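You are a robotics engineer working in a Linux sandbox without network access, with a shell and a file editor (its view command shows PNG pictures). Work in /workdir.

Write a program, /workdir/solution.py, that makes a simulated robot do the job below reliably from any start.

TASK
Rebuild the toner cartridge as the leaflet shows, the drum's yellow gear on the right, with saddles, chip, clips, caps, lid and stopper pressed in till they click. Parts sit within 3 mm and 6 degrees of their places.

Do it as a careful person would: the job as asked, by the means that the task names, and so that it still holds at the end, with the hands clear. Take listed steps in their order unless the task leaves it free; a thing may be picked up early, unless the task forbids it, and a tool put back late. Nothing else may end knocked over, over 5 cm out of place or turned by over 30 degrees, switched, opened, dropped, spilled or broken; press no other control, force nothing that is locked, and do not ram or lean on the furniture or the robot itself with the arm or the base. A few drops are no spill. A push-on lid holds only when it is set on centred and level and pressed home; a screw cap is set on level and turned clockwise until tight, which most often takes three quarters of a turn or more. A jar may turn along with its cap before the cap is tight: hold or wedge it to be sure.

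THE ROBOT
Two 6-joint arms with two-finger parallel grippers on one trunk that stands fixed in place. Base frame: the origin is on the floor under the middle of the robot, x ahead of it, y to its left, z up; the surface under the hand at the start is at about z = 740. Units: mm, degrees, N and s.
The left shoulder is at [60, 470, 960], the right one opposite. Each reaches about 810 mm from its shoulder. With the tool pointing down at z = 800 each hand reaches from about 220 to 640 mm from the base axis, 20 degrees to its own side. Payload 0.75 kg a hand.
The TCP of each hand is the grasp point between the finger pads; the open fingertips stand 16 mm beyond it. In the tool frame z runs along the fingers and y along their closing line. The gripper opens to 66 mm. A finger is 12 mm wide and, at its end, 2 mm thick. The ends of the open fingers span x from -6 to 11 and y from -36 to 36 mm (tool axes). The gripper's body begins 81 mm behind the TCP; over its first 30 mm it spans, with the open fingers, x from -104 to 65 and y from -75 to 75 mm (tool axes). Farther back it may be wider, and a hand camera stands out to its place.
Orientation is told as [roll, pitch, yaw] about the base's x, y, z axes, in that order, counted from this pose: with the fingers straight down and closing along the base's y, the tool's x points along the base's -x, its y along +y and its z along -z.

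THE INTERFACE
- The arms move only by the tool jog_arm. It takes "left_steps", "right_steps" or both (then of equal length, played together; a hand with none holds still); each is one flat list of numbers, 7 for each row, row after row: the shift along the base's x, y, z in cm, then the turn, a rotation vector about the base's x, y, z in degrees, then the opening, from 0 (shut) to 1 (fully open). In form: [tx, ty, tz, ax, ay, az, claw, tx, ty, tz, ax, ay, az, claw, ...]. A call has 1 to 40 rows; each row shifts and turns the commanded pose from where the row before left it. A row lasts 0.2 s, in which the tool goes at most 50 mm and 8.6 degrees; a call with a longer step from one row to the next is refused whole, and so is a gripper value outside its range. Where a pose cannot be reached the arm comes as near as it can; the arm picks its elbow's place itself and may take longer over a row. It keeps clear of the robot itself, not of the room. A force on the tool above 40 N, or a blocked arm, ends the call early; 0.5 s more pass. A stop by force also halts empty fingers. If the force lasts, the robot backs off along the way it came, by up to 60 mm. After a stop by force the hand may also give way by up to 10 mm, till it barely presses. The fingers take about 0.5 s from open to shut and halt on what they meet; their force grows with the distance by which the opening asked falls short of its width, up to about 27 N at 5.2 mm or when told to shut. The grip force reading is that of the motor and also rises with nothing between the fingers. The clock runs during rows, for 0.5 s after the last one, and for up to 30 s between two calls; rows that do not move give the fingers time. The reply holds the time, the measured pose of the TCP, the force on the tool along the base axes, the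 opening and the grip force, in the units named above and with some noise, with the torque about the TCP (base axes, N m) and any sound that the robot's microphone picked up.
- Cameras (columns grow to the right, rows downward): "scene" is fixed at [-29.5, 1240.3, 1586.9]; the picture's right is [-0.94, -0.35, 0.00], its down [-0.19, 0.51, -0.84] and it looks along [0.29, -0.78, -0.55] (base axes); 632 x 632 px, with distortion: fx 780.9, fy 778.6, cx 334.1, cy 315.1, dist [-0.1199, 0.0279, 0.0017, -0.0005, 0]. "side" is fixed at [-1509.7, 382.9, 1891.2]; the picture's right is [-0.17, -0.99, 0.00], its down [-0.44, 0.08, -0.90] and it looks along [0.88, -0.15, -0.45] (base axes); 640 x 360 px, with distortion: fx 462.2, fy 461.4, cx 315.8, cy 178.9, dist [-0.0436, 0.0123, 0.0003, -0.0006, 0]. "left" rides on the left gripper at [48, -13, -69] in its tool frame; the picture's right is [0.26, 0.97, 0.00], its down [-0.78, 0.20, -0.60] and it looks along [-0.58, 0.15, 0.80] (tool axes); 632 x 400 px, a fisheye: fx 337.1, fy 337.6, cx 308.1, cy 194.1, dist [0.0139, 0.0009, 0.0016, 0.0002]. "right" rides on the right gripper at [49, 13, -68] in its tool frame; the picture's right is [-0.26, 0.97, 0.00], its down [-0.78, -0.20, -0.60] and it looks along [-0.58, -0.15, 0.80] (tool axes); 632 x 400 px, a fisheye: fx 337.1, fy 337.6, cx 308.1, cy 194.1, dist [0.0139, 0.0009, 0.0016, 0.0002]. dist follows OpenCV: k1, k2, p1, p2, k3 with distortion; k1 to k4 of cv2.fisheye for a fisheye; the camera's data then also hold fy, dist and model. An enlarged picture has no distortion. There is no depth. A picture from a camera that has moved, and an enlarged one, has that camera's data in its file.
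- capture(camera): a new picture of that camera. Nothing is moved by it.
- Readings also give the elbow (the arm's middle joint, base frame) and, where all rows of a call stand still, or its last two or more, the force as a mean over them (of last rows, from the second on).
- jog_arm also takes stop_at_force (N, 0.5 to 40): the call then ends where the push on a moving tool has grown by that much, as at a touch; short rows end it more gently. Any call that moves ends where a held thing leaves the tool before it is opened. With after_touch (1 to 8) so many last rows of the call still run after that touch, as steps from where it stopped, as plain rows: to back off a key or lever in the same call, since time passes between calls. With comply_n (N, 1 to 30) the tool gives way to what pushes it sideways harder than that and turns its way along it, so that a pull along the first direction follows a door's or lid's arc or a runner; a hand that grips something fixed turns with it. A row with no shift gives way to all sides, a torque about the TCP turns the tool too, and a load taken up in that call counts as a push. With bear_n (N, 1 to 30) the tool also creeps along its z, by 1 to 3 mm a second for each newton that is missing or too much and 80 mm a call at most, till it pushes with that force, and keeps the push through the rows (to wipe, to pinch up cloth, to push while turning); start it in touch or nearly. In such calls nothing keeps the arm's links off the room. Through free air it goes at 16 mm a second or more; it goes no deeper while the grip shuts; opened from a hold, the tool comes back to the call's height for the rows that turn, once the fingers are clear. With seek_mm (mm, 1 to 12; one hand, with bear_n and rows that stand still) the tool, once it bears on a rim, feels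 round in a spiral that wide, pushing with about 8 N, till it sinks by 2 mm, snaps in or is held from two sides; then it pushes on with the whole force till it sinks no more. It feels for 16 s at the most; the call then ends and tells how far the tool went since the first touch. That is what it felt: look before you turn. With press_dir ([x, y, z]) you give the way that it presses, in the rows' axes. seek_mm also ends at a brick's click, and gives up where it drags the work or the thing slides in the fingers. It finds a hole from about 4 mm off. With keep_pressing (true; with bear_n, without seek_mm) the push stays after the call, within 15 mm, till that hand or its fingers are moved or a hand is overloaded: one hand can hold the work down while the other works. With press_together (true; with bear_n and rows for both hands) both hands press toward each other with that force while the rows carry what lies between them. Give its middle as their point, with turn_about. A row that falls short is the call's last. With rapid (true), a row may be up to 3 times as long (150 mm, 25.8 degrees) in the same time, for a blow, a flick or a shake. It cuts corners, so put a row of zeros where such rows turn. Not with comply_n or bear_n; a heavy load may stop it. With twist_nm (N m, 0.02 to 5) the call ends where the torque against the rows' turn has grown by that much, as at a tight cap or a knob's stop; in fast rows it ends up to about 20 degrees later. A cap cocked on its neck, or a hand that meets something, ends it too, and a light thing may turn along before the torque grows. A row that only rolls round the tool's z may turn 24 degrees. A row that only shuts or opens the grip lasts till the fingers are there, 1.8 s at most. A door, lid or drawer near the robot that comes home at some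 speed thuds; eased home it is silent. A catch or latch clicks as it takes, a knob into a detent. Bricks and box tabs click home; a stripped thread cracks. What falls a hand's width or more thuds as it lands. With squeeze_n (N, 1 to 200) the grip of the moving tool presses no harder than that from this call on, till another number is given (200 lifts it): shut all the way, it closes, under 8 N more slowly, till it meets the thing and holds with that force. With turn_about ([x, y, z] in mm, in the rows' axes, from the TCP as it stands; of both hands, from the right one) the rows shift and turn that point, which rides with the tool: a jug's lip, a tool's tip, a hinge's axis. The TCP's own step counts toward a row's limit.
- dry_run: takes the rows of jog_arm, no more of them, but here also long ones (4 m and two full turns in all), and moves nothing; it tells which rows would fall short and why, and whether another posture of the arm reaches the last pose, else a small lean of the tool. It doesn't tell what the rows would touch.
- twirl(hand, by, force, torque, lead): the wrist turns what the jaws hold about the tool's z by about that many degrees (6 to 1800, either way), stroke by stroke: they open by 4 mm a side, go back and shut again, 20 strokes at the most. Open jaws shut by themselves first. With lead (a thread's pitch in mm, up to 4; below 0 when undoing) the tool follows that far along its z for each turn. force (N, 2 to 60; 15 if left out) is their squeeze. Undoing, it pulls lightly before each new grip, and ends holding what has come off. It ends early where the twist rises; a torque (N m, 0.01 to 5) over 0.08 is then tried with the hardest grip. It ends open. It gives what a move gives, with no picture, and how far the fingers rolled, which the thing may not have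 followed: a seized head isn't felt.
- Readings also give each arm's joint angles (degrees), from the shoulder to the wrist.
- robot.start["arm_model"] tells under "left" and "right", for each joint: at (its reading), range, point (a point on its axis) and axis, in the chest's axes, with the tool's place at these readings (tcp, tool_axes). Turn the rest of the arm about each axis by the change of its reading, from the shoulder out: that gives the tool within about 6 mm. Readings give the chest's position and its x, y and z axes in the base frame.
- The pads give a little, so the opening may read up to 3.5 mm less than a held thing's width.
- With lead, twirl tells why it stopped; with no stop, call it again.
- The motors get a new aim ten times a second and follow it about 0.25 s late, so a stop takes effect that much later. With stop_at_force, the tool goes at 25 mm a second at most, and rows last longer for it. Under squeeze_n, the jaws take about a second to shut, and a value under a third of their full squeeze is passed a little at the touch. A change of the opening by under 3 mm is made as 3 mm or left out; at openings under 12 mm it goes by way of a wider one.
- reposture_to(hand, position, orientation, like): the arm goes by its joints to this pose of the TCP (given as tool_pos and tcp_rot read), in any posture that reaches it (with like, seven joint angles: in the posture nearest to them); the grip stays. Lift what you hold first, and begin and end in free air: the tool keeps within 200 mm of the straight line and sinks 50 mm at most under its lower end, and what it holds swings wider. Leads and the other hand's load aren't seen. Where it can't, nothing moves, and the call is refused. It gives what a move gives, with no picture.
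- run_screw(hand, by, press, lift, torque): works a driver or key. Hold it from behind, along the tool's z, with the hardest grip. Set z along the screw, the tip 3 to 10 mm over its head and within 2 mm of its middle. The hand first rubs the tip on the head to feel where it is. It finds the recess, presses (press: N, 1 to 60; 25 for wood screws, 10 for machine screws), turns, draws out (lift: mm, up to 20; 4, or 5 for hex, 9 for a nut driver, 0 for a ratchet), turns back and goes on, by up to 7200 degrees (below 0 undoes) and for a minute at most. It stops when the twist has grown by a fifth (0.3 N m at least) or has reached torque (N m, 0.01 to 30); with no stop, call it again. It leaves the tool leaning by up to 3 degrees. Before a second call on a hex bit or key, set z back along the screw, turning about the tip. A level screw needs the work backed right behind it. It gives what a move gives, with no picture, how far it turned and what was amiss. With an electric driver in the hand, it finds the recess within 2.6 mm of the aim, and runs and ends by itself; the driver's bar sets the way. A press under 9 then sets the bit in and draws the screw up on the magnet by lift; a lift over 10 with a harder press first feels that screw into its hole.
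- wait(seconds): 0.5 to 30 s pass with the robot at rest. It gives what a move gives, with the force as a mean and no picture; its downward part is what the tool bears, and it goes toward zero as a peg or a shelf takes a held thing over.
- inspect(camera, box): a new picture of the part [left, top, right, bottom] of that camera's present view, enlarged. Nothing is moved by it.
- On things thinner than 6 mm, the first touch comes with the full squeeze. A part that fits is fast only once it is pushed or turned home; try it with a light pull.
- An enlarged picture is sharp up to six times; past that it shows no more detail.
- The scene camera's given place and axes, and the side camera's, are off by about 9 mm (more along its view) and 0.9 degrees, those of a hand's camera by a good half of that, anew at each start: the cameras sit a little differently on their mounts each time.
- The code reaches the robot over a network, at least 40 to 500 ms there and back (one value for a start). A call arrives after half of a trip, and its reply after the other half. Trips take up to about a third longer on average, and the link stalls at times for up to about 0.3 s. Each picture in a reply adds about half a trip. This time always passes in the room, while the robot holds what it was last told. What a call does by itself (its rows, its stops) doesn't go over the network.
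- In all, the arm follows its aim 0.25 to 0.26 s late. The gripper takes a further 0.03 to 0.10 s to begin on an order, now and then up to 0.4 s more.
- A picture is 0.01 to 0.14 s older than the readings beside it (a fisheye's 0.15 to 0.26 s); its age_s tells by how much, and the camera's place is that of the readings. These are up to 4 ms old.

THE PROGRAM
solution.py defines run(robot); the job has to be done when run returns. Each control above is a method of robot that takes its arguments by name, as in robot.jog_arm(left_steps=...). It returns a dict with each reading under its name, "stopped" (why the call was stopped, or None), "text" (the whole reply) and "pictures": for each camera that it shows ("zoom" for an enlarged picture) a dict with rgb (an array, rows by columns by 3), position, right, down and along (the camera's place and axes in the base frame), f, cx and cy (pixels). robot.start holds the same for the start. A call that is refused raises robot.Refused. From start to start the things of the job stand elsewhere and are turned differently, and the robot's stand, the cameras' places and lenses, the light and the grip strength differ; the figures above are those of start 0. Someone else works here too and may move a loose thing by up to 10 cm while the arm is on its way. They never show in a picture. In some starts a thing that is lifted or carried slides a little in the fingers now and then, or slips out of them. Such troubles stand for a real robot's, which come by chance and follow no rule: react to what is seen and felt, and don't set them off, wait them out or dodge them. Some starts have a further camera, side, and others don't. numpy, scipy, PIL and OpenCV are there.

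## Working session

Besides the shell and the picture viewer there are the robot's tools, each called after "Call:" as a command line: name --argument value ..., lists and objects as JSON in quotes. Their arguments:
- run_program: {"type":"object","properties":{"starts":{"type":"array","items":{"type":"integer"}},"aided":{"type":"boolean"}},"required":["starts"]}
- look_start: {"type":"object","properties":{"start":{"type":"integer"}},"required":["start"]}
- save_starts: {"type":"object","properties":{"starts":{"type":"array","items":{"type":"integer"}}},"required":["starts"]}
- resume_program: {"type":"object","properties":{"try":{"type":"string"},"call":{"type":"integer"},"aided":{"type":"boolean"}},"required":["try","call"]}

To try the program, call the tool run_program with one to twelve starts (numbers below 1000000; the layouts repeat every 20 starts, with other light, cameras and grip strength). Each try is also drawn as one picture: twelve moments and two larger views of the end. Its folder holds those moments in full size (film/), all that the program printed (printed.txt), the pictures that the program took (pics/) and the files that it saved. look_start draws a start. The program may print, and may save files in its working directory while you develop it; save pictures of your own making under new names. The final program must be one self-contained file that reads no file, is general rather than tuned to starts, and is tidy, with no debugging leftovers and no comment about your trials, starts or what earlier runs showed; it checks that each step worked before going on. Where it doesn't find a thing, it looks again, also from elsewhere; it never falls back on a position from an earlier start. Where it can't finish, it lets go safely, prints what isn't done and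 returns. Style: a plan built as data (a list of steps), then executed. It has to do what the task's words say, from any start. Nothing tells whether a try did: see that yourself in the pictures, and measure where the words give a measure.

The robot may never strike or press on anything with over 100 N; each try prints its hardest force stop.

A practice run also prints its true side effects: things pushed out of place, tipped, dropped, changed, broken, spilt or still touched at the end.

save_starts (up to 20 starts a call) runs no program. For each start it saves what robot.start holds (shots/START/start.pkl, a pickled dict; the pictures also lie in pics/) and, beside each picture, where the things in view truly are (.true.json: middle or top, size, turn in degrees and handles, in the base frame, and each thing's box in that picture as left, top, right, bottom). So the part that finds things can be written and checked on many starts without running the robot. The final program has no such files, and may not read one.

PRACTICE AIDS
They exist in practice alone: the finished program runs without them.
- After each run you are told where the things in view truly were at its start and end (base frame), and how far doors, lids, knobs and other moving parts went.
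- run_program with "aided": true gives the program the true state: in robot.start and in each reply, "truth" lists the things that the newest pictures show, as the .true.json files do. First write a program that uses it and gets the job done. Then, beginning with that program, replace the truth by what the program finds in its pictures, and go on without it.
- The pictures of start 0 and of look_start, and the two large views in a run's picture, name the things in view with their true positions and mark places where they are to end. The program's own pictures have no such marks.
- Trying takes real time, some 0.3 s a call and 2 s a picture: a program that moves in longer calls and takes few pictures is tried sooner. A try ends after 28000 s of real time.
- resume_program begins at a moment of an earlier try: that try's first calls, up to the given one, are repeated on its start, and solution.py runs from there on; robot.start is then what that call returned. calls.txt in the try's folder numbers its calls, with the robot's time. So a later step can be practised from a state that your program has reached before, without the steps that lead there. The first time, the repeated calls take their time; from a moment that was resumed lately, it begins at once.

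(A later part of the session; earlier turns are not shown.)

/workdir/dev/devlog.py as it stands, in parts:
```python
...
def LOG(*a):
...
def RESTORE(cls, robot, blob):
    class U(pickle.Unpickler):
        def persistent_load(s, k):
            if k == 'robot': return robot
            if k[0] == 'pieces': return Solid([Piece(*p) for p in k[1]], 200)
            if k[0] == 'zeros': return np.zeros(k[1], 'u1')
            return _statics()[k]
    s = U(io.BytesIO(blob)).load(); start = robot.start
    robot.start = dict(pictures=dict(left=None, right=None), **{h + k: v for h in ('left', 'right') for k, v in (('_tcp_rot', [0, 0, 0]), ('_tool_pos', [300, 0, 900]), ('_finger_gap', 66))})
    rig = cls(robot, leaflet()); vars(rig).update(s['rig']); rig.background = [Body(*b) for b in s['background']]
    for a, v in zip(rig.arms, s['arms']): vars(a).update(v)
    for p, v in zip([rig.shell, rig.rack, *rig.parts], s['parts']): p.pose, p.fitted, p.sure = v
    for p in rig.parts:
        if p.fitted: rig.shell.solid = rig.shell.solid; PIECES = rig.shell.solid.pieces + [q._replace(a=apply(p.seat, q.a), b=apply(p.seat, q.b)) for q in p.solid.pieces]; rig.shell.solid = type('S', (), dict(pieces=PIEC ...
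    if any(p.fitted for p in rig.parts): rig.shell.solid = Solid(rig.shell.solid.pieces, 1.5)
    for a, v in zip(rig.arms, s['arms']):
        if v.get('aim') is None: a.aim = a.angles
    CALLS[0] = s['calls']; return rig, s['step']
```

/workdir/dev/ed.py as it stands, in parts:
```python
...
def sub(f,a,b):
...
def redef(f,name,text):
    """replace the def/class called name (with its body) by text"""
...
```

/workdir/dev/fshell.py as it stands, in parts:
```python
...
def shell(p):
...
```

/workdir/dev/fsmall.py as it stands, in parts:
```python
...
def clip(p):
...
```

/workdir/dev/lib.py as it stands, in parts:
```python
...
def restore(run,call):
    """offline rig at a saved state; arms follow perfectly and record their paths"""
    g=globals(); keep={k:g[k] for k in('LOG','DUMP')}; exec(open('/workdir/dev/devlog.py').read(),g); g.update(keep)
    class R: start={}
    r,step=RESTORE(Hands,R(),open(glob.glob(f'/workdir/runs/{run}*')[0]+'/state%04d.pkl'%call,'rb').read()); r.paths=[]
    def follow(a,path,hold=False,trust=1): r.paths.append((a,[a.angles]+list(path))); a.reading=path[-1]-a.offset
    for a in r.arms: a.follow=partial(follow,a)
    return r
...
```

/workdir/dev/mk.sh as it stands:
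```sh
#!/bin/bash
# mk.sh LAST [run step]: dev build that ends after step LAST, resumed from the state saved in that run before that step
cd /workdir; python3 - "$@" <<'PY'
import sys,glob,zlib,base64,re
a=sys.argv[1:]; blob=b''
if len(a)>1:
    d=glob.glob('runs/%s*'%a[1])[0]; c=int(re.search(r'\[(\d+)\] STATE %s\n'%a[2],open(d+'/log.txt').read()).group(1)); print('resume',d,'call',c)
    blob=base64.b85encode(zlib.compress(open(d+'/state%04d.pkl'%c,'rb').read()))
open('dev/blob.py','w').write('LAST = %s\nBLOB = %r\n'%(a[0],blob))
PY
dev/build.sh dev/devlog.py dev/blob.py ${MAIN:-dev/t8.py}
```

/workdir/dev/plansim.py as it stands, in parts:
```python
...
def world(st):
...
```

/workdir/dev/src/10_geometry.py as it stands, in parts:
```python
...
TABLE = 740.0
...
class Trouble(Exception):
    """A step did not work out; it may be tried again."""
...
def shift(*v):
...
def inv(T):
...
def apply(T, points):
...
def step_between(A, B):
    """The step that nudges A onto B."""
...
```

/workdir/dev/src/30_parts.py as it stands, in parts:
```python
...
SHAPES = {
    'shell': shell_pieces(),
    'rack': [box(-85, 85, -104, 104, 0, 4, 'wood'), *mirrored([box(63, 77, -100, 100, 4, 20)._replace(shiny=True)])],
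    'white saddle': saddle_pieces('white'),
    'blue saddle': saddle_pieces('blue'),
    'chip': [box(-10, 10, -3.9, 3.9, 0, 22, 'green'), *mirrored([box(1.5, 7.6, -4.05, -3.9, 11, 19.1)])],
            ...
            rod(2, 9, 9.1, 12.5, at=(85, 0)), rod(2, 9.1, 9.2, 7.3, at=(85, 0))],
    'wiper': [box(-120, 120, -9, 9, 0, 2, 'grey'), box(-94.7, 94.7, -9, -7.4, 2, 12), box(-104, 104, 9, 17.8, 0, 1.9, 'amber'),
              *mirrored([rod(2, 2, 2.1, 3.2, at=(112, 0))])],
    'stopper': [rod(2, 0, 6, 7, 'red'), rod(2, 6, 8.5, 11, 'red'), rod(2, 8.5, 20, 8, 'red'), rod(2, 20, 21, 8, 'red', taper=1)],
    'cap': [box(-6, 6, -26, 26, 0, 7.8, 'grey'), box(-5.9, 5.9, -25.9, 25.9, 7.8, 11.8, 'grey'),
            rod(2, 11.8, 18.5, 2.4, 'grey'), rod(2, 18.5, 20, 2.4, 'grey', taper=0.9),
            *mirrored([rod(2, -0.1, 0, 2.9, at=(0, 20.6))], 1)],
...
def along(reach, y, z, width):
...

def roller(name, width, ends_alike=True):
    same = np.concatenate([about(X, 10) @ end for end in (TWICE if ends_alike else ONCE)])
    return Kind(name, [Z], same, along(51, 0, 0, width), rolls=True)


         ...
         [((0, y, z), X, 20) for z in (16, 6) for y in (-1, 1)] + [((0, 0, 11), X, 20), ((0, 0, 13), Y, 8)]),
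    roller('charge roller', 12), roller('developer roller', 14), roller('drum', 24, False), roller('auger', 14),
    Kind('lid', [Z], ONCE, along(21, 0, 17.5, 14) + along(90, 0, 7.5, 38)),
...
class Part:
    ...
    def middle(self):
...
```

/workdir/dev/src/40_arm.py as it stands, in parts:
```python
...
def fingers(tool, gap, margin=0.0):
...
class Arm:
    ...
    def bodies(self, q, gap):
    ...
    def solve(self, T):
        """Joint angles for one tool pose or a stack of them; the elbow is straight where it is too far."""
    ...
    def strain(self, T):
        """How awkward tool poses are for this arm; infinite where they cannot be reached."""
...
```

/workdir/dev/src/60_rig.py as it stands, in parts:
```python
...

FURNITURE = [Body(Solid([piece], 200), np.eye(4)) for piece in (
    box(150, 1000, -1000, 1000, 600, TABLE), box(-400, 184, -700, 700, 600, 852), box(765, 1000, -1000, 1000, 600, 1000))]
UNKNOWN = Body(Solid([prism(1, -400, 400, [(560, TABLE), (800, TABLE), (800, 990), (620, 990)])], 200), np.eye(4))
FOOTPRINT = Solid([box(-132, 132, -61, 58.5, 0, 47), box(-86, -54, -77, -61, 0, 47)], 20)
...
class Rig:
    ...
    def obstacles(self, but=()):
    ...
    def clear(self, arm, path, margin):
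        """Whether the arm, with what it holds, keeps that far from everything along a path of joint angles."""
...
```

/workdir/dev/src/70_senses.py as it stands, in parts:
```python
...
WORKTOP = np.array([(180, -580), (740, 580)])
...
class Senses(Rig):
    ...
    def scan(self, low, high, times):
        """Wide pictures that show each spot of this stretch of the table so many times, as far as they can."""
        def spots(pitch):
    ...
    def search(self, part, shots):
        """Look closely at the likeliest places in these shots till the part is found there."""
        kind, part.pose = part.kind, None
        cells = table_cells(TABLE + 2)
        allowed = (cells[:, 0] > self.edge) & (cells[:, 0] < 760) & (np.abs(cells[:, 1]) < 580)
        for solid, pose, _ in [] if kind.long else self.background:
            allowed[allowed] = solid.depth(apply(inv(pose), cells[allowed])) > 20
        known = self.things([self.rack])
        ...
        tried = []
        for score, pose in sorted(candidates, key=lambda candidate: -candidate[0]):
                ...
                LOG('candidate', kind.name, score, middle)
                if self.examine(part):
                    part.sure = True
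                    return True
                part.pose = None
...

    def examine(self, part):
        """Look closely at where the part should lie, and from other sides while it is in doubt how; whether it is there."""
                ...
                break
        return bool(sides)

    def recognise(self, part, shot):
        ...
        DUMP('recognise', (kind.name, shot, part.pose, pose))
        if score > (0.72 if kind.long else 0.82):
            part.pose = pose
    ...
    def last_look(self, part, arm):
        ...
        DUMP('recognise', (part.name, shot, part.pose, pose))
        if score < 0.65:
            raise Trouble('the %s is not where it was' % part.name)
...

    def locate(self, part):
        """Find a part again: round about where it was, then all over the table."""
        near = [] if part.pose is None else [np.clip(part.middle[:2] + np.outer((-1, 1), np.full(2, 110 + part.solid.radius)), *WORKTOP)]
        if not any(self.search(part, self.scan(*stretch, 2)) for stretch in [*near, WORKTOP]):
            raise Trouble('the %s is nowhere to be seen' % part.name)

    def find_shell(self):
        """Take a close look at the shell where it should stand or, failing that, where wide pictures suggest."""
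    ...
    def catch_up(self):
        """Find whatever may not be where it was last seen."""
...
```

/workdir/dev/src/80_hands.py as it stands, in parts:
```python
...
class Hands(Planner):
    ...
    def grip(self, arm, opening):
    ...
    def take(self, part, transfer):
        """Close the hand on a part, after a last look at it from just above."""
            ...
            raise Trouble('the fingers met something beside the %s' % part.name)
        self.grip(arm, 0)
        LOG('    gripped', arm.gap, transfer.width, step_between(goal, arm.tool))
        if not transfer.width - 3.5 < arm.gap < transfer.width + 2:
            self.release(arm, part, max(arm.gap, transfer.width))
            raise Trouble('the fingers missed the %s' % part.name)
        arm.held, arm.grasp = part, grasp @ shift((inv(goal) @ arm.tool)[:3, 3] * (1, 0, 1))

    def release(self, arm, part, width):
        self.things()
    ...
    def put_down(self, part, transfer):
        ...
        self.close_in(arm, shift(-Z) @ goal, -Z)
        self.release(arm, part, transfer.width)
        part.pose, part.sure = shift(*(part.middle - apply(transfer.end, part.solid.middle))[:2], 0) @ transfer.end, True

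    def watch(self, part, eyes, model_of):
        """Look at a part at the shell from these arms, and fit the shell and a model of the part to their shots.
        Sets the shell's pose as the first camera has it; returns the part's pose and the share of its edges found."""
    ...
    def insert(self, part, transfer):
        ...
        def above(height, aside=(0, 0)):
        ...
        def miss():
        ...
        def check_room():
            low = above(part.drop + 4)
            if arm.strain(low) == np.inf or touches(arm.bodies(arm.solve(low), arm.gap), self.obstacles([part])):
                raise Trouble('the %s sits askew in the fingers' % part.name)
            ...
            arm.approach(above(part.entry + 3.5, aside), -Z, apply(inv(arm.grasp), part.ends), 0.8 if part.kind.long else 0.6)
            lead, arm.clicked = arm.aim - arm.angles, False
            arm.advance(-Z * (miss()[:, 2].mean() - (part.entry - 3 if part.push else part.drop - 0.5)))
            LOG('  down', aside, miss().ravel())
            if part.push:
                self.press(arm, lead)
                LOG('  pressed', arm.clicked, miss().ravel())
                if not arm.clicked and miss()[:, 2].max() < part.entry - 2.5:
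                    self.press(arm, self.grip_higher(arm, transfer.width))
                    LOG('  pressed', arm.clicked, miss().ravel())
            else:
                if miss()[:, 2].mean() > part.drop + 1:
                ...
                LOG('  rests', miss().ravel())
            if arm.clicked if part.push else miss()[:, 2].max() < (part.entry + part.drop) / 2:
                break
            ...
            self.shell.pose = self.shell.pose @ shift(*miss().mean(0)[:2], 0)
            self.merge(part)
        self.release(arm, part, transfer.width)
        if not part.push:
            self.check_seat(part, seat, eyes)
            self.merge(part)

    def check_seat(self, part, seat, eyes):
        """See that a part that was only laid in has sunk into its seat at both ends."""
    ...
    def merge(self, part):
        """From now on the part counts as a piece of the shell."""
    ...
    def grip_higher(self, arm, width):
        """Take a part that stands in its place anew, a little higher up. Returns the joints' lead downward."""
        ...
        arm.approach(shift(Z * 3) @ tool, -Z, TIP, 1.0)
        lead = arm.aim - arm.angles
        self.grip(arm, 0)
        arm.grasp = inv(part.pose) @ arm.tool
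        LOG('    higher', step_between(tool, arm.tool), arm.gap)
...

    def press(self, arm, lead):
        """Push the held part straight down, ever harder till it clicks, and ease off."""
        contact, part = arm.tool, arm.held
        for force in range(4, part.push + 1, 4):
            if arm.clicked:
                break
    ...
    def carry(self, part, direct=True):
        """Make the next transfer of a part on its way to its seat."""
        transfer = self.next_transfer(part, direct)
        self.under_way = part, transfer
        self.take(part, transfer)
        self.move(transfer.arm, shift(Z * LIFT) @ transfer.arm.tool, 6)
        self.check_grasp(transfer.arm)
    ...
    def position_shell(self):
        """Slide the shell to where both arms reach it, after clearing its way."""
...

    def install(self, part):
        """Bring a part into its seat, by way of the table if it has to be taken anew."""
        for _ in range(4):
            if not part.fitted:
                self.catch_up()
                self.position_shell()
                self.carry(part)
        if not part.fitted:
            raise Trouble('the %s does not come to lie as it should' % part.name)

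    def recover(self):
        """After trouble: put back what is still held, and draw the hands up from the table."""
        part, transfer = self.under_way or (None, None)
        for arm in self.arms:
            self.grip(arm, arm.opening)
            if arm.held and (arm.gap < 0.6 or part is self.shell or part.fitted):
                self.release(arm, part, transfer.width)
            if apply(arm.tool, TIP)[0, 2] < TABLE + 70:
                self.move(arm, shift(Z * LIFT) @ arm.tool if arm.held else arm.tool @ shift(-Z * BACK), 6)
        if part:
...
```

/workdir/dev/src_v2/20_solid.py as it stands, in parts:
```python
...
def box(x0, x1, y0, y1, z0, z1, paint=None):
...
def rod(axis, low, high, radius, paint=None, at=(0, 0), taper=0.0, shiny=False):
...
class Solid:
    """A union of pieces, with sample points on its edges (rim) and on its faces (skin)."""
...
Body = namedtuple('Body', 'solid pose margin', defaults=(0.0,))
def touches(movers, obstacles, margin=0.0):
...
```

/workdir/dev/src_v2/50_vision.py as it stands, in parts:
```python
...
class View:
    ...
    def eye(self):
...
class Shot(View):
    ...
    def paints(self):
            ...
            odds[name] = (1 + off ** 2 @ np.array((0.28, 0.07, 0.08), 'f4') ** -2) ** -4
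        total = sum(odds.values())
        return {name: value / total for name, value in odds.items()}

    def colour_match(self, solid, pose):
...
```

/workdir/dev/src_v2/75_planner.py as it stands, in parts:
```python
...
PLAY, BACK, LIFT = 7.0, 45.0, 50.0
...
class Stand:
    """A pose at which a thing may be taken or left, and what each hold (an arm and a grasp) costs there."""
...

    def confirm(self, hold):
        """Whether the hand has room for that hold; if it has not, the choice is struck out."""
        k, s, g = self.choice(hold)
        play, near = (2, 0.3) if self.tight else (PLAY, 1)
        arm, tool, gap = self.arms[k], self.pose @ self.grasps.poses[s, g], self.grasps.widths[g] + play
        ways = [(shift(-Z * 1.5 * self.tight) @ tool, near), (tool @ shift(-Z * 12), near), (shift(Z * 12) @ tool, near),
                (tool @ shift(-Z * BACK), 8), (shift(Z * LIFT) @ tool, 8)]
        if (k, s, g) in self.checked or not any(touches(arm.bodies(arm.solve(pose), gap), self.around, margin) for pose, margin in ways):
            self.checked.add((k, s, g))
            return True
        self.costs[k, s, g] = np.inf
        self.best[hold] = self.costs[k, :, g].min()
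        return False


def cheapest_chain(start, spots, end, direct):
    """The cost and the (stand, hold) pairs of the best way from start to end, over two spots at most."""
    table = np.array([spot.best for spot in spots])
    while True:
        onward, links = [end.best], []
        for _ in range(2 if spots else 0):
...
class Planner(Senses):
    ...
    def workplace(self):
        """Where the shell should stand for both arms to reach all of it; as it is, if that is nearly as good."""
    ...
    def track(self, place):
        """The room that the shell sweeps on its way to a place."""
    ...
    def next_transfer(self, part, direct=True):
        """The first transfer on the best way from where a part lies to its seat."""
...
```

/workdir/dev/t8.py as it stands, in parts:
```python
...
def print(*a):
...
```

```bash
cd /workdir; export OMP_NUM_THREADS=1 OPENBLAS_NUM_THREADS=1; python3 - <<'E'
exec(open('/workdir/dev/ed.py').read())
sub('30',"box(-5.9, 5.9, -25.9, 25.9, 7.8, 11.8, 'grey')","box(-5.7, 5.7, -25.7, 25.7, 7.8, 11.6, 'grey')")
sub('30',"rod(2, 11.8, 18.5, 2.4, 'grey')","rod(2, 11.6, 18.5, 2.4, 'grey')")
sub('30',"box(-120, 120, -9, 9, 0, 2, 'grey')","box(-120, 120, -9, 9, 0, 2, 'steel')")
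sub('50',"""        total = sum(odds.values())
""","""        total = sum(odds.values())
        odds['steel'] = odds['grey'] + odds['white']
""")
sub('70',"(0.72 if kind.long else 0.82)","(0.62 if kind.long else 0.72)")
sub('70',"if score < 0.65:","if score < 0.6:")
sub('70','''                if self.examine(part):
                    part.sure = True
                    return True''','''                if self.examine(part):
                    return True''')
sub('70',"        return bool(sides)\n","        part.sure = bool(sides)\n        return part.sure\n")
redef('70','locate','''
    def locate(self, part):
        """Find a part again: where it was, round about there, then all over the table."""
        near = [] if part.pose is None else [np.clip(part.middle[:2] + np.outer((-1, 1), np.full(2, 110 + part.solid.radius)), *WORKTOP)]
        if not (near and self.examine(part)) and not any(self.search(part, self.scan(*stretch, 2)) for stretch in [*near, WORKTOP]):
            raise Trouble('the %s is nowhere to be seen' % part.name)
''')
redef('75','confirm','''
    def confirm(self, hold):
        """Whether the hand has room for that hold. If it has none, or none to spare, the choice is struck out or made dear."""
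        choice = k, s, g = self.choice(hold)
        if choice in self.checked:
            return True
        self.checked.add(choice)
        arm, tool, width = self.arms[k], self.pose @ self.grasps.poses[s, g], self.grasps.widths[g]
        play, near = (2, 0.3) if self.tight else (PLAY, 1)
        ways = [(shift(-Z * 1.5 * self.tight) @ tool, near), (tool @ shift(-Z * 12), near), (shift(Z * 12) @ tool, near),
                (tool @ shift(-Z * BACK), 8), (shift(Z * LIFT) @ tool, 8)]
        if any(touches(arm.bodies(arm.solve(pose), width + play), self.around, margin) for pose, margin in ways):
            self.costs[choice] = np.inf
        elif self.tight and touches(fingers(tool @ shift(Z * 3), width + 4), self.around):
            self.costs[choice] += 0.8
        else:
            return True
        self.best[hold] = self.costs[k, :, g].min()
        return False
''')
sub('80',"""            low = above(part.drop + 4)
            if arm.strain(low) == np.inf or touches(arm.bodies(arm.solve(low), arm.gap), self.obstacles([part])):""","""            low = above(1 if part.push else part.drop + 4)
            if arm.strain(low) == np.inf or touches(arm.bodies(arm.solve(low), arm.gap + 1), self.obstacles([part])):""")
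sub('80',"lead, arm.clicked = arm.aim - arm.angles, False\n","lead = arm.aim - arm.angles\n            self.sounds.clear()\n")
sub('80',"""                self.press(arm, lead)
                LOG('  pressed', arm.clicked, miss().ravel())
                if not arm.clicked and miss()[:, 2].max() < part.entry - 2.5:
                    self.press(arm, self.grip_higher(arm, transfer.width))
                    LOG('  pressed', arm.clicked, miss().ravel())
""","""                self.press(arm, lead, part.push if miss()[:, 2].max() < part.entry + 1 else 12)
                LOG('  pressed', self.latched, miss().ravel())
                if not self.latched and (np.abs(miss()) < (3, 3, part.entry - 2.5)).all():
                    self.press(arm, self.grip_higher(arm, transfer.width), part.push)
                    LOG('  pressed', self.latched, miss().ravel())
""")
sub('80',"if arm.clicked if part.push else","if self.latched if part.push else")
sub('80',"""            self.merge(part)
        self.release(arm, part, transfer.width)
        if not part.push:
            self.check_seat(part, seat, eyes)
            self.merge(part)
""","""        self.release(arm, part, transfer.width)
        if not part.push:
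            self.check_seat(part, seat, eyes)
        self.mark(part, True)
""")
redef('80','merge','''
    def mark(self, part, fitted):
        """A part that is fitted counts as a piece of the shell."""
        part.fitted = fitted
        self.shell.solid = Solid(SHAPES['shell'] + [p._replace(a=apply(other.seat, p.a), b=apply(other.seat, p.b))
                                                    for other in self.parts if other.fitted for p in other.solid.pieces], 1.5)
''')
sub('80','''def press(self, arm, lead):
        """Push the held part straight down, ever harder till it clicks, and ease off."""''','''def press(self, arm, lead, most):
        """Push the held part straight down, ever harder till it clicks, and ease off."""''')
sub('80',"range(4, part.push + 1, 4):\n            if arm.clicked:","range(4, most + 1, 4):\n            if self.latched:")
E
sed -n '/def insert/,/def check_seat/p' dev/src/80*; grep -ah 'down \|pressed\|  press ' runs/03[0-4]*/log.txt runs/036_start41/log.txt | sed 's/  */ /g' | awk '/down/{printf "\n%s", $0} /press /{printf " |%s", $3} /pressed/{printf " %s", $0}' | grep pressed | cut -c1-170
```

```text
    def insert(self, part, transfer):
        """Bring the held part to its seat, press it home if it is one that clicks, and let go."""
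        arm, seat = transfer.arm, shift(-Z * part.drop) @ inv(self.place) @ transfer.end
        self.shell.sure = False

        def above(height, aside=(0, 0)):
            return self.shell.pose @ shift(*aside, height) @ seat @ arm.grasp

        def miss():
            return apply(inv(self.shell.pose) @ arm.tool @ inv(arm.grasp), part.ends) - apply(seat, part.ends)

        def check_room():
            low = above(1 if part.push else part.drop + 4)
            if arm.strain(low) == np.inf or touches(arm.bodies(arm.solve(low), arm.gap + 1), self.obstacles([part])):
                raise Trouble('the %s sits askew in the fingers' % part.name)

        self.travel(arm, above(LIFT + part.drop))
        self.watch_held(arm, [arm])
        check_room()
        self.move(arm, above(part.entry + 11), 6)
        eyes = [arm] + self.observer(arm, part)
        for aside in TRIES:
            self.watch_held(arm, eyes)
            check_room()
            arm.approach(above(part.entry + 3.5, aside), -Z, apply(inv(arm.grasp), part.ends), 0.8 if part.kind.long else 0.6)
            lead = arm.aim - arm.angles
            self.sounds.clear()
            arm.advance(-Z * (miss()[:, 2].mean() - (part.entry - 3 if part.push else part.drop - 0.5)))
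            LOG('  down', aside, miss().ravel())
            if part.push:
                self.press(arm, lead, part.push if miss()[:, 2].max() < part.entry + 1 else 12)
                LOG('  pressed', self.latched, miss().ravel())
                if not self.latched and (np.abs(miss()) < (3, 3, part.entry - 2.5)).all():
                    self.press(arm, self.grip_higher(arm, transfer.width), part.push)
                    LOG('  pressed', self.latched, miss().ravel())
            else:
                if miss()[:, 2].mean() > part.drop + 1:
                    arm.advance(-Z * min(miss()[:, 2].mean() - part.drop, 4))
                arm.relax()
                self.watch_held(arm, eyes)
                LOG('  rests', miss().ravel())
            if self.latched if part.push else miss()[:, 2].max() < (part.entry + part.drop) / 2:
                break
            self.move(arm, shift(Z * (part.entry + 11 - miss()[:, 2].min())) @ arm.tool, 4)
        else:
            raise Trouble('the %s does not go into its place' % part.name)
        if part.push:
            self.shell.pose = self.shell.pose @ shift(*miss().mean(0)[:2], 0)
        self.release(arm, part, transfer.width)
        if not part.push:
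            self.check_seat(part, seat, eyes)
        self.mark(part, True)

    def check_seat(self, part, seat, eyes):
[261] down (0, 0) [ 0.53 0.77 10.47 0.53 0.77 10.47] |4 |8 |12 |16 |20 |24 [268] pressed False [ 0.37 0.65 10.25 0.37 0.65 10.25]
[273] down (0, 0) [-0.6 -0.06 7.92 -0.6 -0.06 7.92] |4 |8 |12 [277] pressed True [-2.12 -0.98 2.07 -2.12 -0.98 2.07]
[343] down (0, 0) [0.37 0.27 3.95 0.37 0.27 3.95] |4 |8 |12 |16 |20 [349] pressed True [0.43 0.16 0.3 0.43 0.16 0.3 ]
[410] down (0, 0) [ 0.17 -0.02 2.56 0.17 -0.02 2.56] |4 |8 |12 [414] pressed True [-0.12 0.52 0.27 -0.12 0.52 0.27]
[737] down (0, 0) [0.04 1.47 4.1 0.04 0.21 3.8 ] |4 |8 |12 |16 |20 |24 [744] pressed True [ 1.24 -0.57 -1.54 1.24 -1.54 -1.86]
[808] down (0, 0) [-0.17 0.45 3.01 -0.17 0.45 3.01] |4 |8 |12 |16 |20 [814] pressed True [0.28 0.05 0.03 0.28 0.05 0.03]
[904] down (0, 0) [-0.28 -0.19 2.42 -0.28 -0.19 2.42] |4 |8 [907] pressed True [0.1 0.31 0.18 0.1 0.31 0.18]
[962] down (0, 0) [-0.72 0.05 3.22 -0.72 0.05 3.22] |4 |8 [965] pressed True [-0.51 -0.56 0.92 -0.51 -0.56 0.92]
[1017] down (0, 0) [-2.34 0.77 13.24 -2.34 0.77 13.24] |4 |8 |12 |16 |20 |24 |28 [1025] pressed False [-1.7 1.55 12.75 -1.7 1.55 12.75]
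[1031] down (0, 0) [-2.02 1.28 11.3 -2.02 1.28 11.3 ] |4 |8 |12 |16 |20 |24 |28 [1039] pressed False [ 0.61 0.52 10.18 0.61 0.52 10.18]
[1044] down (1, 0) [-1.1 1.07 10.75 -1.1 1.07 10.75] |4 |8 |12 |16 |20 |24 |28 [1052] pressed False [3.68 0.3 8.32 3.68 0.3 8.32]
[1058] down (-1, 0) [-1.53 0.41 10.74 -1.53 0.41 10.74] |4 |8 |12 |16 |20 |24 |28 [1066] pressed False [ 6.66 -0.83 4.2 6.66 -0.83 4.2 ] |4 |8 |12 |16 |20 |24 |28 [1080] 
```

```bash
cd /workdir; export OMP_NUM_THREADS=1 OPENBLAS_NUM_THREADS=1; grep -ah 'gripped .* 1.6 \|in hand wiper' runs/03*/log.txt | cut -c1-120 | head -8; python3 - <<'E'
exec(open('/workdir/dev/ed.py').read())
sub('80',"""                self.press(arm, lead, part.push if miss()[:, 2].max() < part.entry + 1 else 12)
""","""                self.press(arm, lead, miss)
""")
sub('80',"self.press(arm, self.grip_higher(arm, transfer.width), part.push)","self.press(arm, self.grip_higher(arm, transfer.width), miss)")
sub('80','''def press(self, arm, lead, most):
        """Push the held part straight down, ever harder till it clicks, and ease off."""''','''def press(self, arm, lead, miss):
        """Push the held part straight down, ever harder till it clicks unless it has missed its guide, and ease off."""''')
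sub('80',"range(4, most + 1, 4):\n            if self.latched:","range(4, part.push + 1, 4):\n            if self.latched or force > 12 and miss()[:, 2].max() > part.entry + 1:")
sub('80',"            self.sounds.clear()\n","")
sub('80',"""        self.under_way = part, transfer
        self.take(part, transfer)""","""        self.under_way = part, transfer
        self.sounds.clear()
        self.take(part, transfer)""")
sub('80',"""        self.grip(arm, 0)
        LOG('    gripped', arm.gap, transfer.width, step_between(goal, arm.tool))
        if not transfer.width - 3.5 < arm.gap < transfer.width + 2:
            self.release(arm, part, max(arm.gap, transfer.width))
            raise Trouble('the fingers missed the %s' % part.name)
""","""        self.close_on(arm, part, transfer.width)
        LOG('    gripped', arm.gap, transfer.width, step_between(goal, arm.tool))
""")
sub('80',"""        self.grip(arm, 0)
        arm.grasp = inv(part.pose) @ arm.tool
""","""        self.close_on(arm, part, width)
        arm.grasp = inv(part.pose) @ arm.tool
""")
sub('80',"""    def release(self""","""    def close_on(self, arm, part, width):
        self.grip(arm, 0)
        if not max(width - 3.5, 0.5) < arm.gap < width + 2:
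            self.release(arm, part, max(arm.gap, width))
            raise Trouble('the fingers missed the %s' % part.name)

    def release(self""")
redef('80','install','''
    def install(self, part):
        """Bring a part into its seat, by way of the table if it has to be taken anew, and see that it stays there."""
        for _ in range(6):
            self.catch_up()
            if not part.fitted:
                self.position_shell()
                self.carry(part)
            elif part.push and not self.latched:
                self.mark(part, False)
                raise Trouble('the %s has come out again' % part.name)
            else:
                return
        raise Trouble('the %s does not come to lie as it should' % part.name)
''')
sub('80',"""            self.grip(arm, arm.opening)
            if arm.held and (arm.gap < 0.6 or part is self.shell or part.fitted):
""","""            self.grip(arm, arm.opening)
            if part and part.push and self.latched:
                self.mark(part, True)
            if arm.held and (arm.gap < 0.5 or part is self.shell or part.fitted):
""")
s=open('/workdir/dev/devlog.py').read()
s=s.replace("    for a, v in zip(rig.arms, s['arms']): vars(a).update(v)\n","    for a, v in zip(rig.arms, s['arms']): vars(a).update(v); a.sounds = rig.sounds\n")
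open('/workdir/dev/devlog.py','w').write(s)
E
cat dev/plansim.py dev/psall.sh
```

```text
[549]     gripped 1.1 1.6 [-0.63 -0.07 -0.03  0.62 -0.07 -0.3 ]
[551]     in hand wiper 0.81 [-0.42 -0.39  0.96  0.43 -1.46  0.07] 1.1
[555]     in hand wiper 0.83 [-0.33  0.3   0.82  0.31  0.35 -0.21] 1.1
[561]     in hand wiper 0.75 [ 0.85 -0.12 -1.65 -0.23  0.9   0.5 ] 1.1
[566]     in hand wiper 0.7 [-0.05 -0.07 -0.31 -0.15 -0.21  0.3 ] 1.1
[758]     gripped 1.3 1.6 [-0.46 -0.5  -0.48  0.05  0.15  0.23]
[760]     in hand wiper 0.91 [-0.01 -0.08  0.42 -0.32 -0.71 -0.03] 1.3
[764]     in hand wiper 0.89 [-0.01  0.11 -0.5  -0.09  0.76  0.25] 1.3
exec(open('/workdir/dev/lib.py').read())
class Fake: pass
def world(st):
    rb=Fake(); rb.start=pickle.load(open(f'/workdir/shots/{st%20}/start.pkl','rb'))
    r=Planner(rb,leaflet()); r.edge=min(295,min(t['centre'][0] for t in truth(st))-15); 
    for a in r.arms: a.reading=a.solve(r.parking(a))
    rng=np.random.default_rng(st)
    for t in truth(st):
        n=NAME.get(t['name'],t['name']); k=KINDS[n]; c=np.array(t['centre'])
        rest=k.rests[0] if k.long or t['tilt']==0 and n in('clip','stopper') or t['tilt']==90 else k.rests[1]
        if k.rolls and c[2]>760: rest=shift(0,0,16)@rest
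        P=shift(c[0],c[1],0)@turn(Z*t['yaw'])@rest
        if n=='shell': r.shell.pose=P
        else: next(p for p in r.parts if p.name==n and p.pose is None).pose=P
        if n=='auger': r.rack.pose=shift(c[0]+26*np.cos(np.radians(t['yaw']+90)),c[1]+26*np.sin(np.radians(t['yaw']+90)),TABLE)@turn(Z*t['yaw'])
    x=max(r.shell.middle[0]+105,660); y=r.shell.middle[1]; r.background=[Body(Solid([prism(1,y-200,y+200,[(x-10,TABLE),(900,TABLE),(900,990),(x+40,990)])],200),np.eye(4))]
    return r
if __name__=='__main__':
  for st in map(int,sys.argv[1:]):
    r=world(st); t0=time.time(); W=r.place=r.workplace(); print('==',st,r.edge,r.shell.pose[:3,3],W[:3,3])
    try:
        for p in r.parts:
            if touches([p.body],r.track(W),8): p.pose=r.next_transfer(p,False).end
        print('drag',cheapest_chain(Stand(r.arms,r.shell.kind,r.shell.pose,r.obstacles([r.shell])),[],Stand(r.arms,r.shell.kind,W,r.obstacles([r.shell])),True)[0]); r.shell.pose=W
        for p in r.parts:
            for _ in range(4):
                t=r.next_transfer(p); p.pose=t.end
                if t.final: p.fitted=True; break
    except Trouble as e: print('TROUBLE',e)
    print('time',time.time()-t0)
(python3 dev/plansim.py 0 1 2 3 4 5 6 7 8 9 > dev/ps1.txt 2>&1 &  python3 dev/plansim.py 10 11 12 13 14 15 16 17 18 19 > dev/ps2.txt 2>&1; wait); cat dev/ps1.txt dev/ps2.txt | awk '/^==/{printf "\n%s: ",$0;n=0} /^plan/{n++} /TROUBLE|Error/{printf "%s ",$0} /^drag/{printf "[aside %d drag %.1f] ",n,$2} /^time/{printf "transfers %d time %d",n,$2}' | tr -s ' '; echo; cat dev/ps1.txt dev/ps2.txt | grep -E "^==|plan (lid|cover|wiper|drum|auger|charge|devel)" | awk '/^==/{s=$2;next}{c=($3=="roller")?$4:$3; if(c>1.6) print s,$0}' | cut -c1-160
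```

```bash
cd /workdir; export OMP_NUM_THREADS=1 OPENBLAS_NUM_THREADS=1; sed -i 's/r=Planner(rb,leaflet())/r=Hands(rb,leaflet())/; s/if t.final: p.fitted=True; break/if t.final: r.mark(p,True); break/' dev/plansim.py; time bash dev/psall.sh; grep -h 'plan.*saddle' dev/ps1.txt dev/ps2.txt | awk '{print $2,$NF}' | sed 's/(.*)//' | sort | uniq -c | sort -rn | head -40 | column -c 160
```

```text
== 0 256.0 [540.39 75.67 740. ] [400. 30. 740.]: [aside 5 drag 0.0] transfers 23 time 42
== 1 200.0 [507.4 -9.84 740. ] [400. 0. 740.]: [aside 5 drag 0.2] transfers 21 time 38
== 2 295 [ 547.99 -139.75 740. ] [420. -90. 740.]: [aside 6 drag 0.0] transfers 24 time 39
== 3 295 [540.39 5.49 740. ] [420. 0. 740.]: [aside 6 drag 0.6] transfers 24 time 43
== 4 295 [557.4 -11. 740. ] [420. 0. 740.]: [aside 7 drag 0.7] transfers 25 time 46
== 5 256.0 [473.35 -23.02 740. ] [400. -10. 740.]: [aside 2 drag 0.0] transfers 19 time 39
== 6 259.0 [ 529.38 -104.34 740. ] [400. -70. 740.]: [aside 6 drag 0.0] TROUBLE no grasp takes the auger from where it lies to its place transfers 13 time 18
== 7 253.0 [503.4 40. 740. ] [400. 30. 740.]: [aside 6 drag 0.0] transfers 23 time 43
== 8 284.0 [562.23 -37.79 740. ] [410. -10. 740.]: [aside 3 drag 0.4] transfers 22 time 48
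== 9 270.0 [563.36 -22.18 740. ] [400. 0. 740.]: [aside 4 drag 0.8] transfers 22 time 40
== 10 257.0 [502.01 48.75 740. ] [400. 10. 740.]: [aside 4 drag 0.4] TROUBLE no grasp takes the wiper from where it lies to its place transfers 15 time 31
== 11 271.0 [552.4 37.84 740. ] [400. 10. 740.]: [aside 5 drag 0.4] transfers 23 time 39
== 12 295 [529.26 -67.37 740. ] [420. 0. 740.]: [aside 5 drag 0.0] transfers 22 time 39
== 13 268.0 [510.4 -24.16 740. ] [400. 0. 740.]: [aside 4 drag 0.2] transfers 22 time 40
== 14 295 [567.83 22.21 740. ] [420. 0. 740.]: [aside 6 drag 0.6] transfers 21 time 39
== 15 274.0 [541.19 33.95 740. ] [400. 20. 740.]: [aside 6 drag 0.3] transfers 22 time 42
== 16 243.0 [461.4 19.84 740. ] [400. 0. 740.]: [aside 1 drag 0.0] TROUBLE no grasp takes the chip from where it lies to its place transfers 1 time 26
== 17 265.0 [507.4 72. 740. ] [400. 40. 740.]: [aside 5 drag 0.0] transfers 24 time 42
== 18 295 [568.67 -11.15 740. ] [420. 0. 740.]: [aside 5 drag 1.7] transfers 22 time 38
== 19 274.0 [539.4 81.16 740. ] [400. 0. 740.]: [aside 5 drag 0.0] transfers 22 time 40
1 plan auger 1.75 L(438,299,up2)0°w14=0.3 L(439,0,up2)0°w14=1.5
2 plan auger 7.62 L(489,174,up2)0°w14=0.1 L(323,135,up2)0°w14=0.3 R(323,135,up2)8°w14=2.3 R(533,-180,up2)8°w14=0.8 R(533,-180,up2)0°w14=0.3 R(459,-90,up2)0°w14=
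2 plan auger 5.6 R(323,135,up2)8°w14=2.1 R(533,-180,up2)8°w14=0.9 R(533,-180,up2)0°w14=0.3 R(459,-90,up2)0°w14=0.9
3 plan auger 2.38 L(510,309,up2)0°w14=0.6 L(459,0,up2)0°w14=1.8
3 plan cover 5.54 R(693,-427,up2)23°w48=3.3 R(411,0,up2)23°w48=2.2
4 plan auger 2.38 L(494,274,up2)0°w14=0.6 L(459,0,up2)0°w14=1.8
5 plan auger 2.15 L(423,261,up2)0°w14=0.6 L(439,-9,up2)0°w14=1.6
8 plan auger 2.41 L(494,255,up2)0°w14=0.6 L(449,-9,up2)0°w14=1.8
9 plan auger 1.75 L(474,262,up2)0°w14=0.3 L(439,0,up2)0°w14=1.5
12 plan auger 2.38 L(378,296,up2)0°w14=0.6 L(459,0,up2)0°w14=1.8
13 plan auger 1.75 L(505,281,up2)0°w14=0.3 L(439,0,up2)0°w14=1.5
14 plan auger 2.38 L(543,325,up2)0°w14=0.6 L(459,0,up2)0°w14=1.8
15 plan wiper 2.16 R(405,-197,up2)0°w1=0.1 R(306,-255,up2)0°w1=0.3 R(306,-255,up2)7°w1=0.3 R(351,19,up2)7°w1=0.1
19 plan auger 1.75 L(423,423,up2)0°w14=0.3 L(439,0,up2)0°w14=1.5
real	6m40.461s
user	12m10.304s
sys	0m44.691s
bash: column: command not found
```

```bash
cd /workdir; export OMP_NUM_THREADS=1 OPENBLAS_NUM_THREADS=1; sed -i "s/r.edge=min(295,min(t\['centre'\]\[0\] for t in truth(st))-15);/r.edge={16:196,0:246,7:248,10:244,11:244,14:298,18:292,2:250,1:200,3:294}.get(st) or min(295,min(t['centre'][0] for t in truth(st))-15);/" dev/plansim.py; python3 - <<'E'
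exec(open('/workdir/dev/ed.py').read())
sub('30',"def roller(name, width, ends_alike=True):","def roller(name, width, reach, ends_alike=True):")
sub('30',"along(51, 0, 0, width)","along(reach, 0, 0, width)")
sub('30',"roller('charge roller', 12), roller('developer roller', 14), roller('drum', 24, False), roller('auger', 14),","roller('charge roller', 12, 51), roller('developer roller', 14, 51), roller('drum', 24, 51, False), roller('auger', 14, 90),")
E
cat > /tmp/c.py <<'E'
__name__='x'; exec(open('/workdir/dev/plansim.py').read())
st=int(sys.argv[1]); r=world(st); W=r.place=r.workplace()
for p in r.parts:
    if touches([p.body],r.track(W),8): p.pose=r.next_transfer(p,False).end
r.shell.pose=W
try:
  for p in r.parts:
    for _ in range(4):
        t=r.next_transfer(p); p.pose=t.end
        if t.final: r.mark(p,True); break
except Trouble as e:
    print(e,p.pose, W); around=r.obstacles([p])
    start=Stand(r.arms,p.kind,p.pose,around); end=Stand(r.arms,p.kind,W@p.seat,around,tight=True); print('spots',len(r.spots(p)))
    for nm,s in(('start',start),('end',end)):
        f=np.isfinite(s.best).sum(); ok=[h for h in np.flatnonzero(np.isfinite(s.best)) if any(np.isfinite(s.best[h]) and s.confirm(h) for _ in range(4))]
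        print(nm,f,len(ok),[(int(s.choice(h)[0]),int(s.choice(h)[2]),round(float(s.best[h]),1)) for h in ok][:30])
E
(python3 /tmp/c.py 10 > /tmp/o1.txt 2>&1 & (python3 /tmp/c.py 16 | head -5; python3 /tmp/c.py 6 | grep auger) > /tmp/o2.txt 2>&1; wait); tail -14 /tmp/o1.txt; cat /tmp/o2.txt;  grep -h 'plan.*saddle' dev/ps1.txt dev/ps2.txt | awk '{print $2,$NF}' | sed 's/(.*)//; s/=.*//' | sort | uniq -c | sort -rn | head -20
```

```text
plan developer roller 0.15 L(539,375,up2)8°w14=0.1 L(395,10,up2)8°w14=0.1
plan drum 0.97 L(589,359,up2)22°w24=0.3 L(416,9,up2)30°w24=0.6
plan auger 0.9 L(490,392,up2)0°w14=0.1 L(360,10,up2)0°w14=0.9
plan lid 0.15 R(465,-265,up2)8°w14=0.1 R(361,10,up2)8°w14=0.1
no grasp takes the wiper from where it lies to its place [[  0.03   1.     0.   267.6 ]
 [ -1.     0.03   0.   135.85]
 [  0.     0.     1.   740.  ]
 [  0.     0.     0.     1.  ]] [[  0.  -1.   0. 400.]
 [  1.   0.   0.  10.]
 [  0.   0.   1. 740.]
 [  0.   0.   0.   1.]]
spots 56
start 235 0 []
end 150 148 [(0, 14, 0.9), (0, 15, 1.4), (0, 16, 0.2), (0, 17, 0.3), (0, 18, 0.3), (0, 19, 0.4), (0, 20, 0.6), (0, 21, 0.8), (0, 22, 0.9), (0, 23, 1.4), (0, 24, 1.4), (0, 25, 2.2), (0, 42, 1.0), (0, 43, 1.4), (0, 44, 0.5), (0, 45, 0.6), (0, 46, 0.7), (0, 47, 0.9), (0, 48, 1.1), (0, 49, 1.5), (0, 51, 2.3), (0, 64, 1.2), (0, 65, 1.8), (0, 66, 0.3), (0, 67, 0.4), (0, 68, 0.3), (0, 69, 0.3), (0, 70, 0.5), (0, 71, 0.5), (0, 72, 0.7)]
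plan blue saddle 5.53 L(328,39,up0)0°w14=0.1 L(277,42,up0)0°w14=0.2 L(277,42,up0)45°w14=1.9 L(372,-108,up2)45°w14=2.0
no grasp takes the chip from where it lies to its place [[ -1.    -0.    -0.03 262.38]
 [  0.03  -0.    -1.    -5.01]
 [  0.    -1.     0.   744.  ]
 [  0.     0.     0.     1.  ]] [[  0.   1.   0. 400.]
plan auger 5.36 L(403,240,up2)0°w14=1.7 L(439,-70,up2)0°w14=3.7
     27 white R45°w14
     27 blue L45°w14
      6 white R52°w14
      6 blue L38°w14
      5 blue R45°w14
      4 blue R38°w14
      2 white R38°w14
      2 white L45°w14
      2 white L38°w14
      2 blue L52°w14
      1 white L52°w14
```

```bash
cd /workdir; export OMP_NUM_THREADS=1 OPENBLAS_NUM_THREADS=1; python3 - <<'E'
exec(open('/workdir/dev/ed.py').read())
sub('60',"""FURNITURE = [Body(Solid([piece], 200), np.eye(4)) for piece in (
    box(150, 1000, -1000, 1000, 600, TABLE), box(-400, 184, -700, 700, 600, 852), box(765, 1000, -1000, 1000, 600, 1000))]
""","""FURNITURE = _, PLATFORM, _ = [Body(Solid([piece], 200), np.eye(4)) for piece in (
    box(150, 1000, -1000, 1000, 600, TABLE), box(-400, 168, -700, 700, 600, 840), box(765, 1000, -1000, 1000, 600, 1000))]
""")
sub('75',"        elif self.tight and touches(fingers(tool @ shift(Z * 3), width + 4), self.around):\n","""        elif (self.tight and touches(fingers(tool @ shift(Z * 3), width + 4), self.around)
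              or touches(fingers(tool, width + 12), [PLATFORM], 22)):
""")
E
(python3 dev/plansim.py 10 1 > dev/ps1.txt 2>&1 &  python3 dev/plansim.py 16 6 > dev/ps2.txt 2>&1; wait); grep -h '==\|TROUB\|time' dev/ps?.txt; python3 dev/smoke.py x; dev/mk.sh 17
```

```text
== 10 244 [502.01  48.75 740.  ] [400.  10. 740.]
time 51.59345579147339
== 1 200 [507.4   -9.84 740.  ] [400.   0. 740.]
time 40.92936420440674
== 16 196 [461.4   19.84 740.  ] [400.   0. 740.]
time 39.442684173583984
== 6 259.0 [ 529.38 -104.34  740.  ] [400. -70. 740.]
time 41.00380849838257
UNDEFINED LOG in approach
UNDEFINED LOG in best_fit
UNDEFINED LOG in measure_mount
UNDEFINED LOG in calibrate
UNDEFINED LOG in solve_offsets
UNDEFINED DUMP in survey
UNDEFINED LOG in survey
UNDEFINED LOG in outline_background
UNDEFINED LOG in search
UNDEFINED LOG in recognise
UNDEFINED DUMP in recognise
UNDEFINED LOG in find_shell
UNDEFINED LOG in next_transfer
UNDEFINED LOG in close_in
UNDEFINED LOG in take
UNDEFINED LOG in in_hand
UNDEFINED DUMP in in_hand
UNDEFINED LOG in watch
UNDEFINED DUMP in watch
UNDEFINED LOG in observer
UNDEFINED LOG in insert
UNDEFINED LOG in check_seat
UNDEFINED LOG in grip_higher
UNDEFINED LOG in press
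UNDEFINED LOG in position_shell
1905 solution.py
```

```bash
cd /workdir; export OMP_NUM_THREADS=1 OPENBLAS_NUM_THREADS=1; python3 dev/smoke.py x
```

```text
(no output)
```

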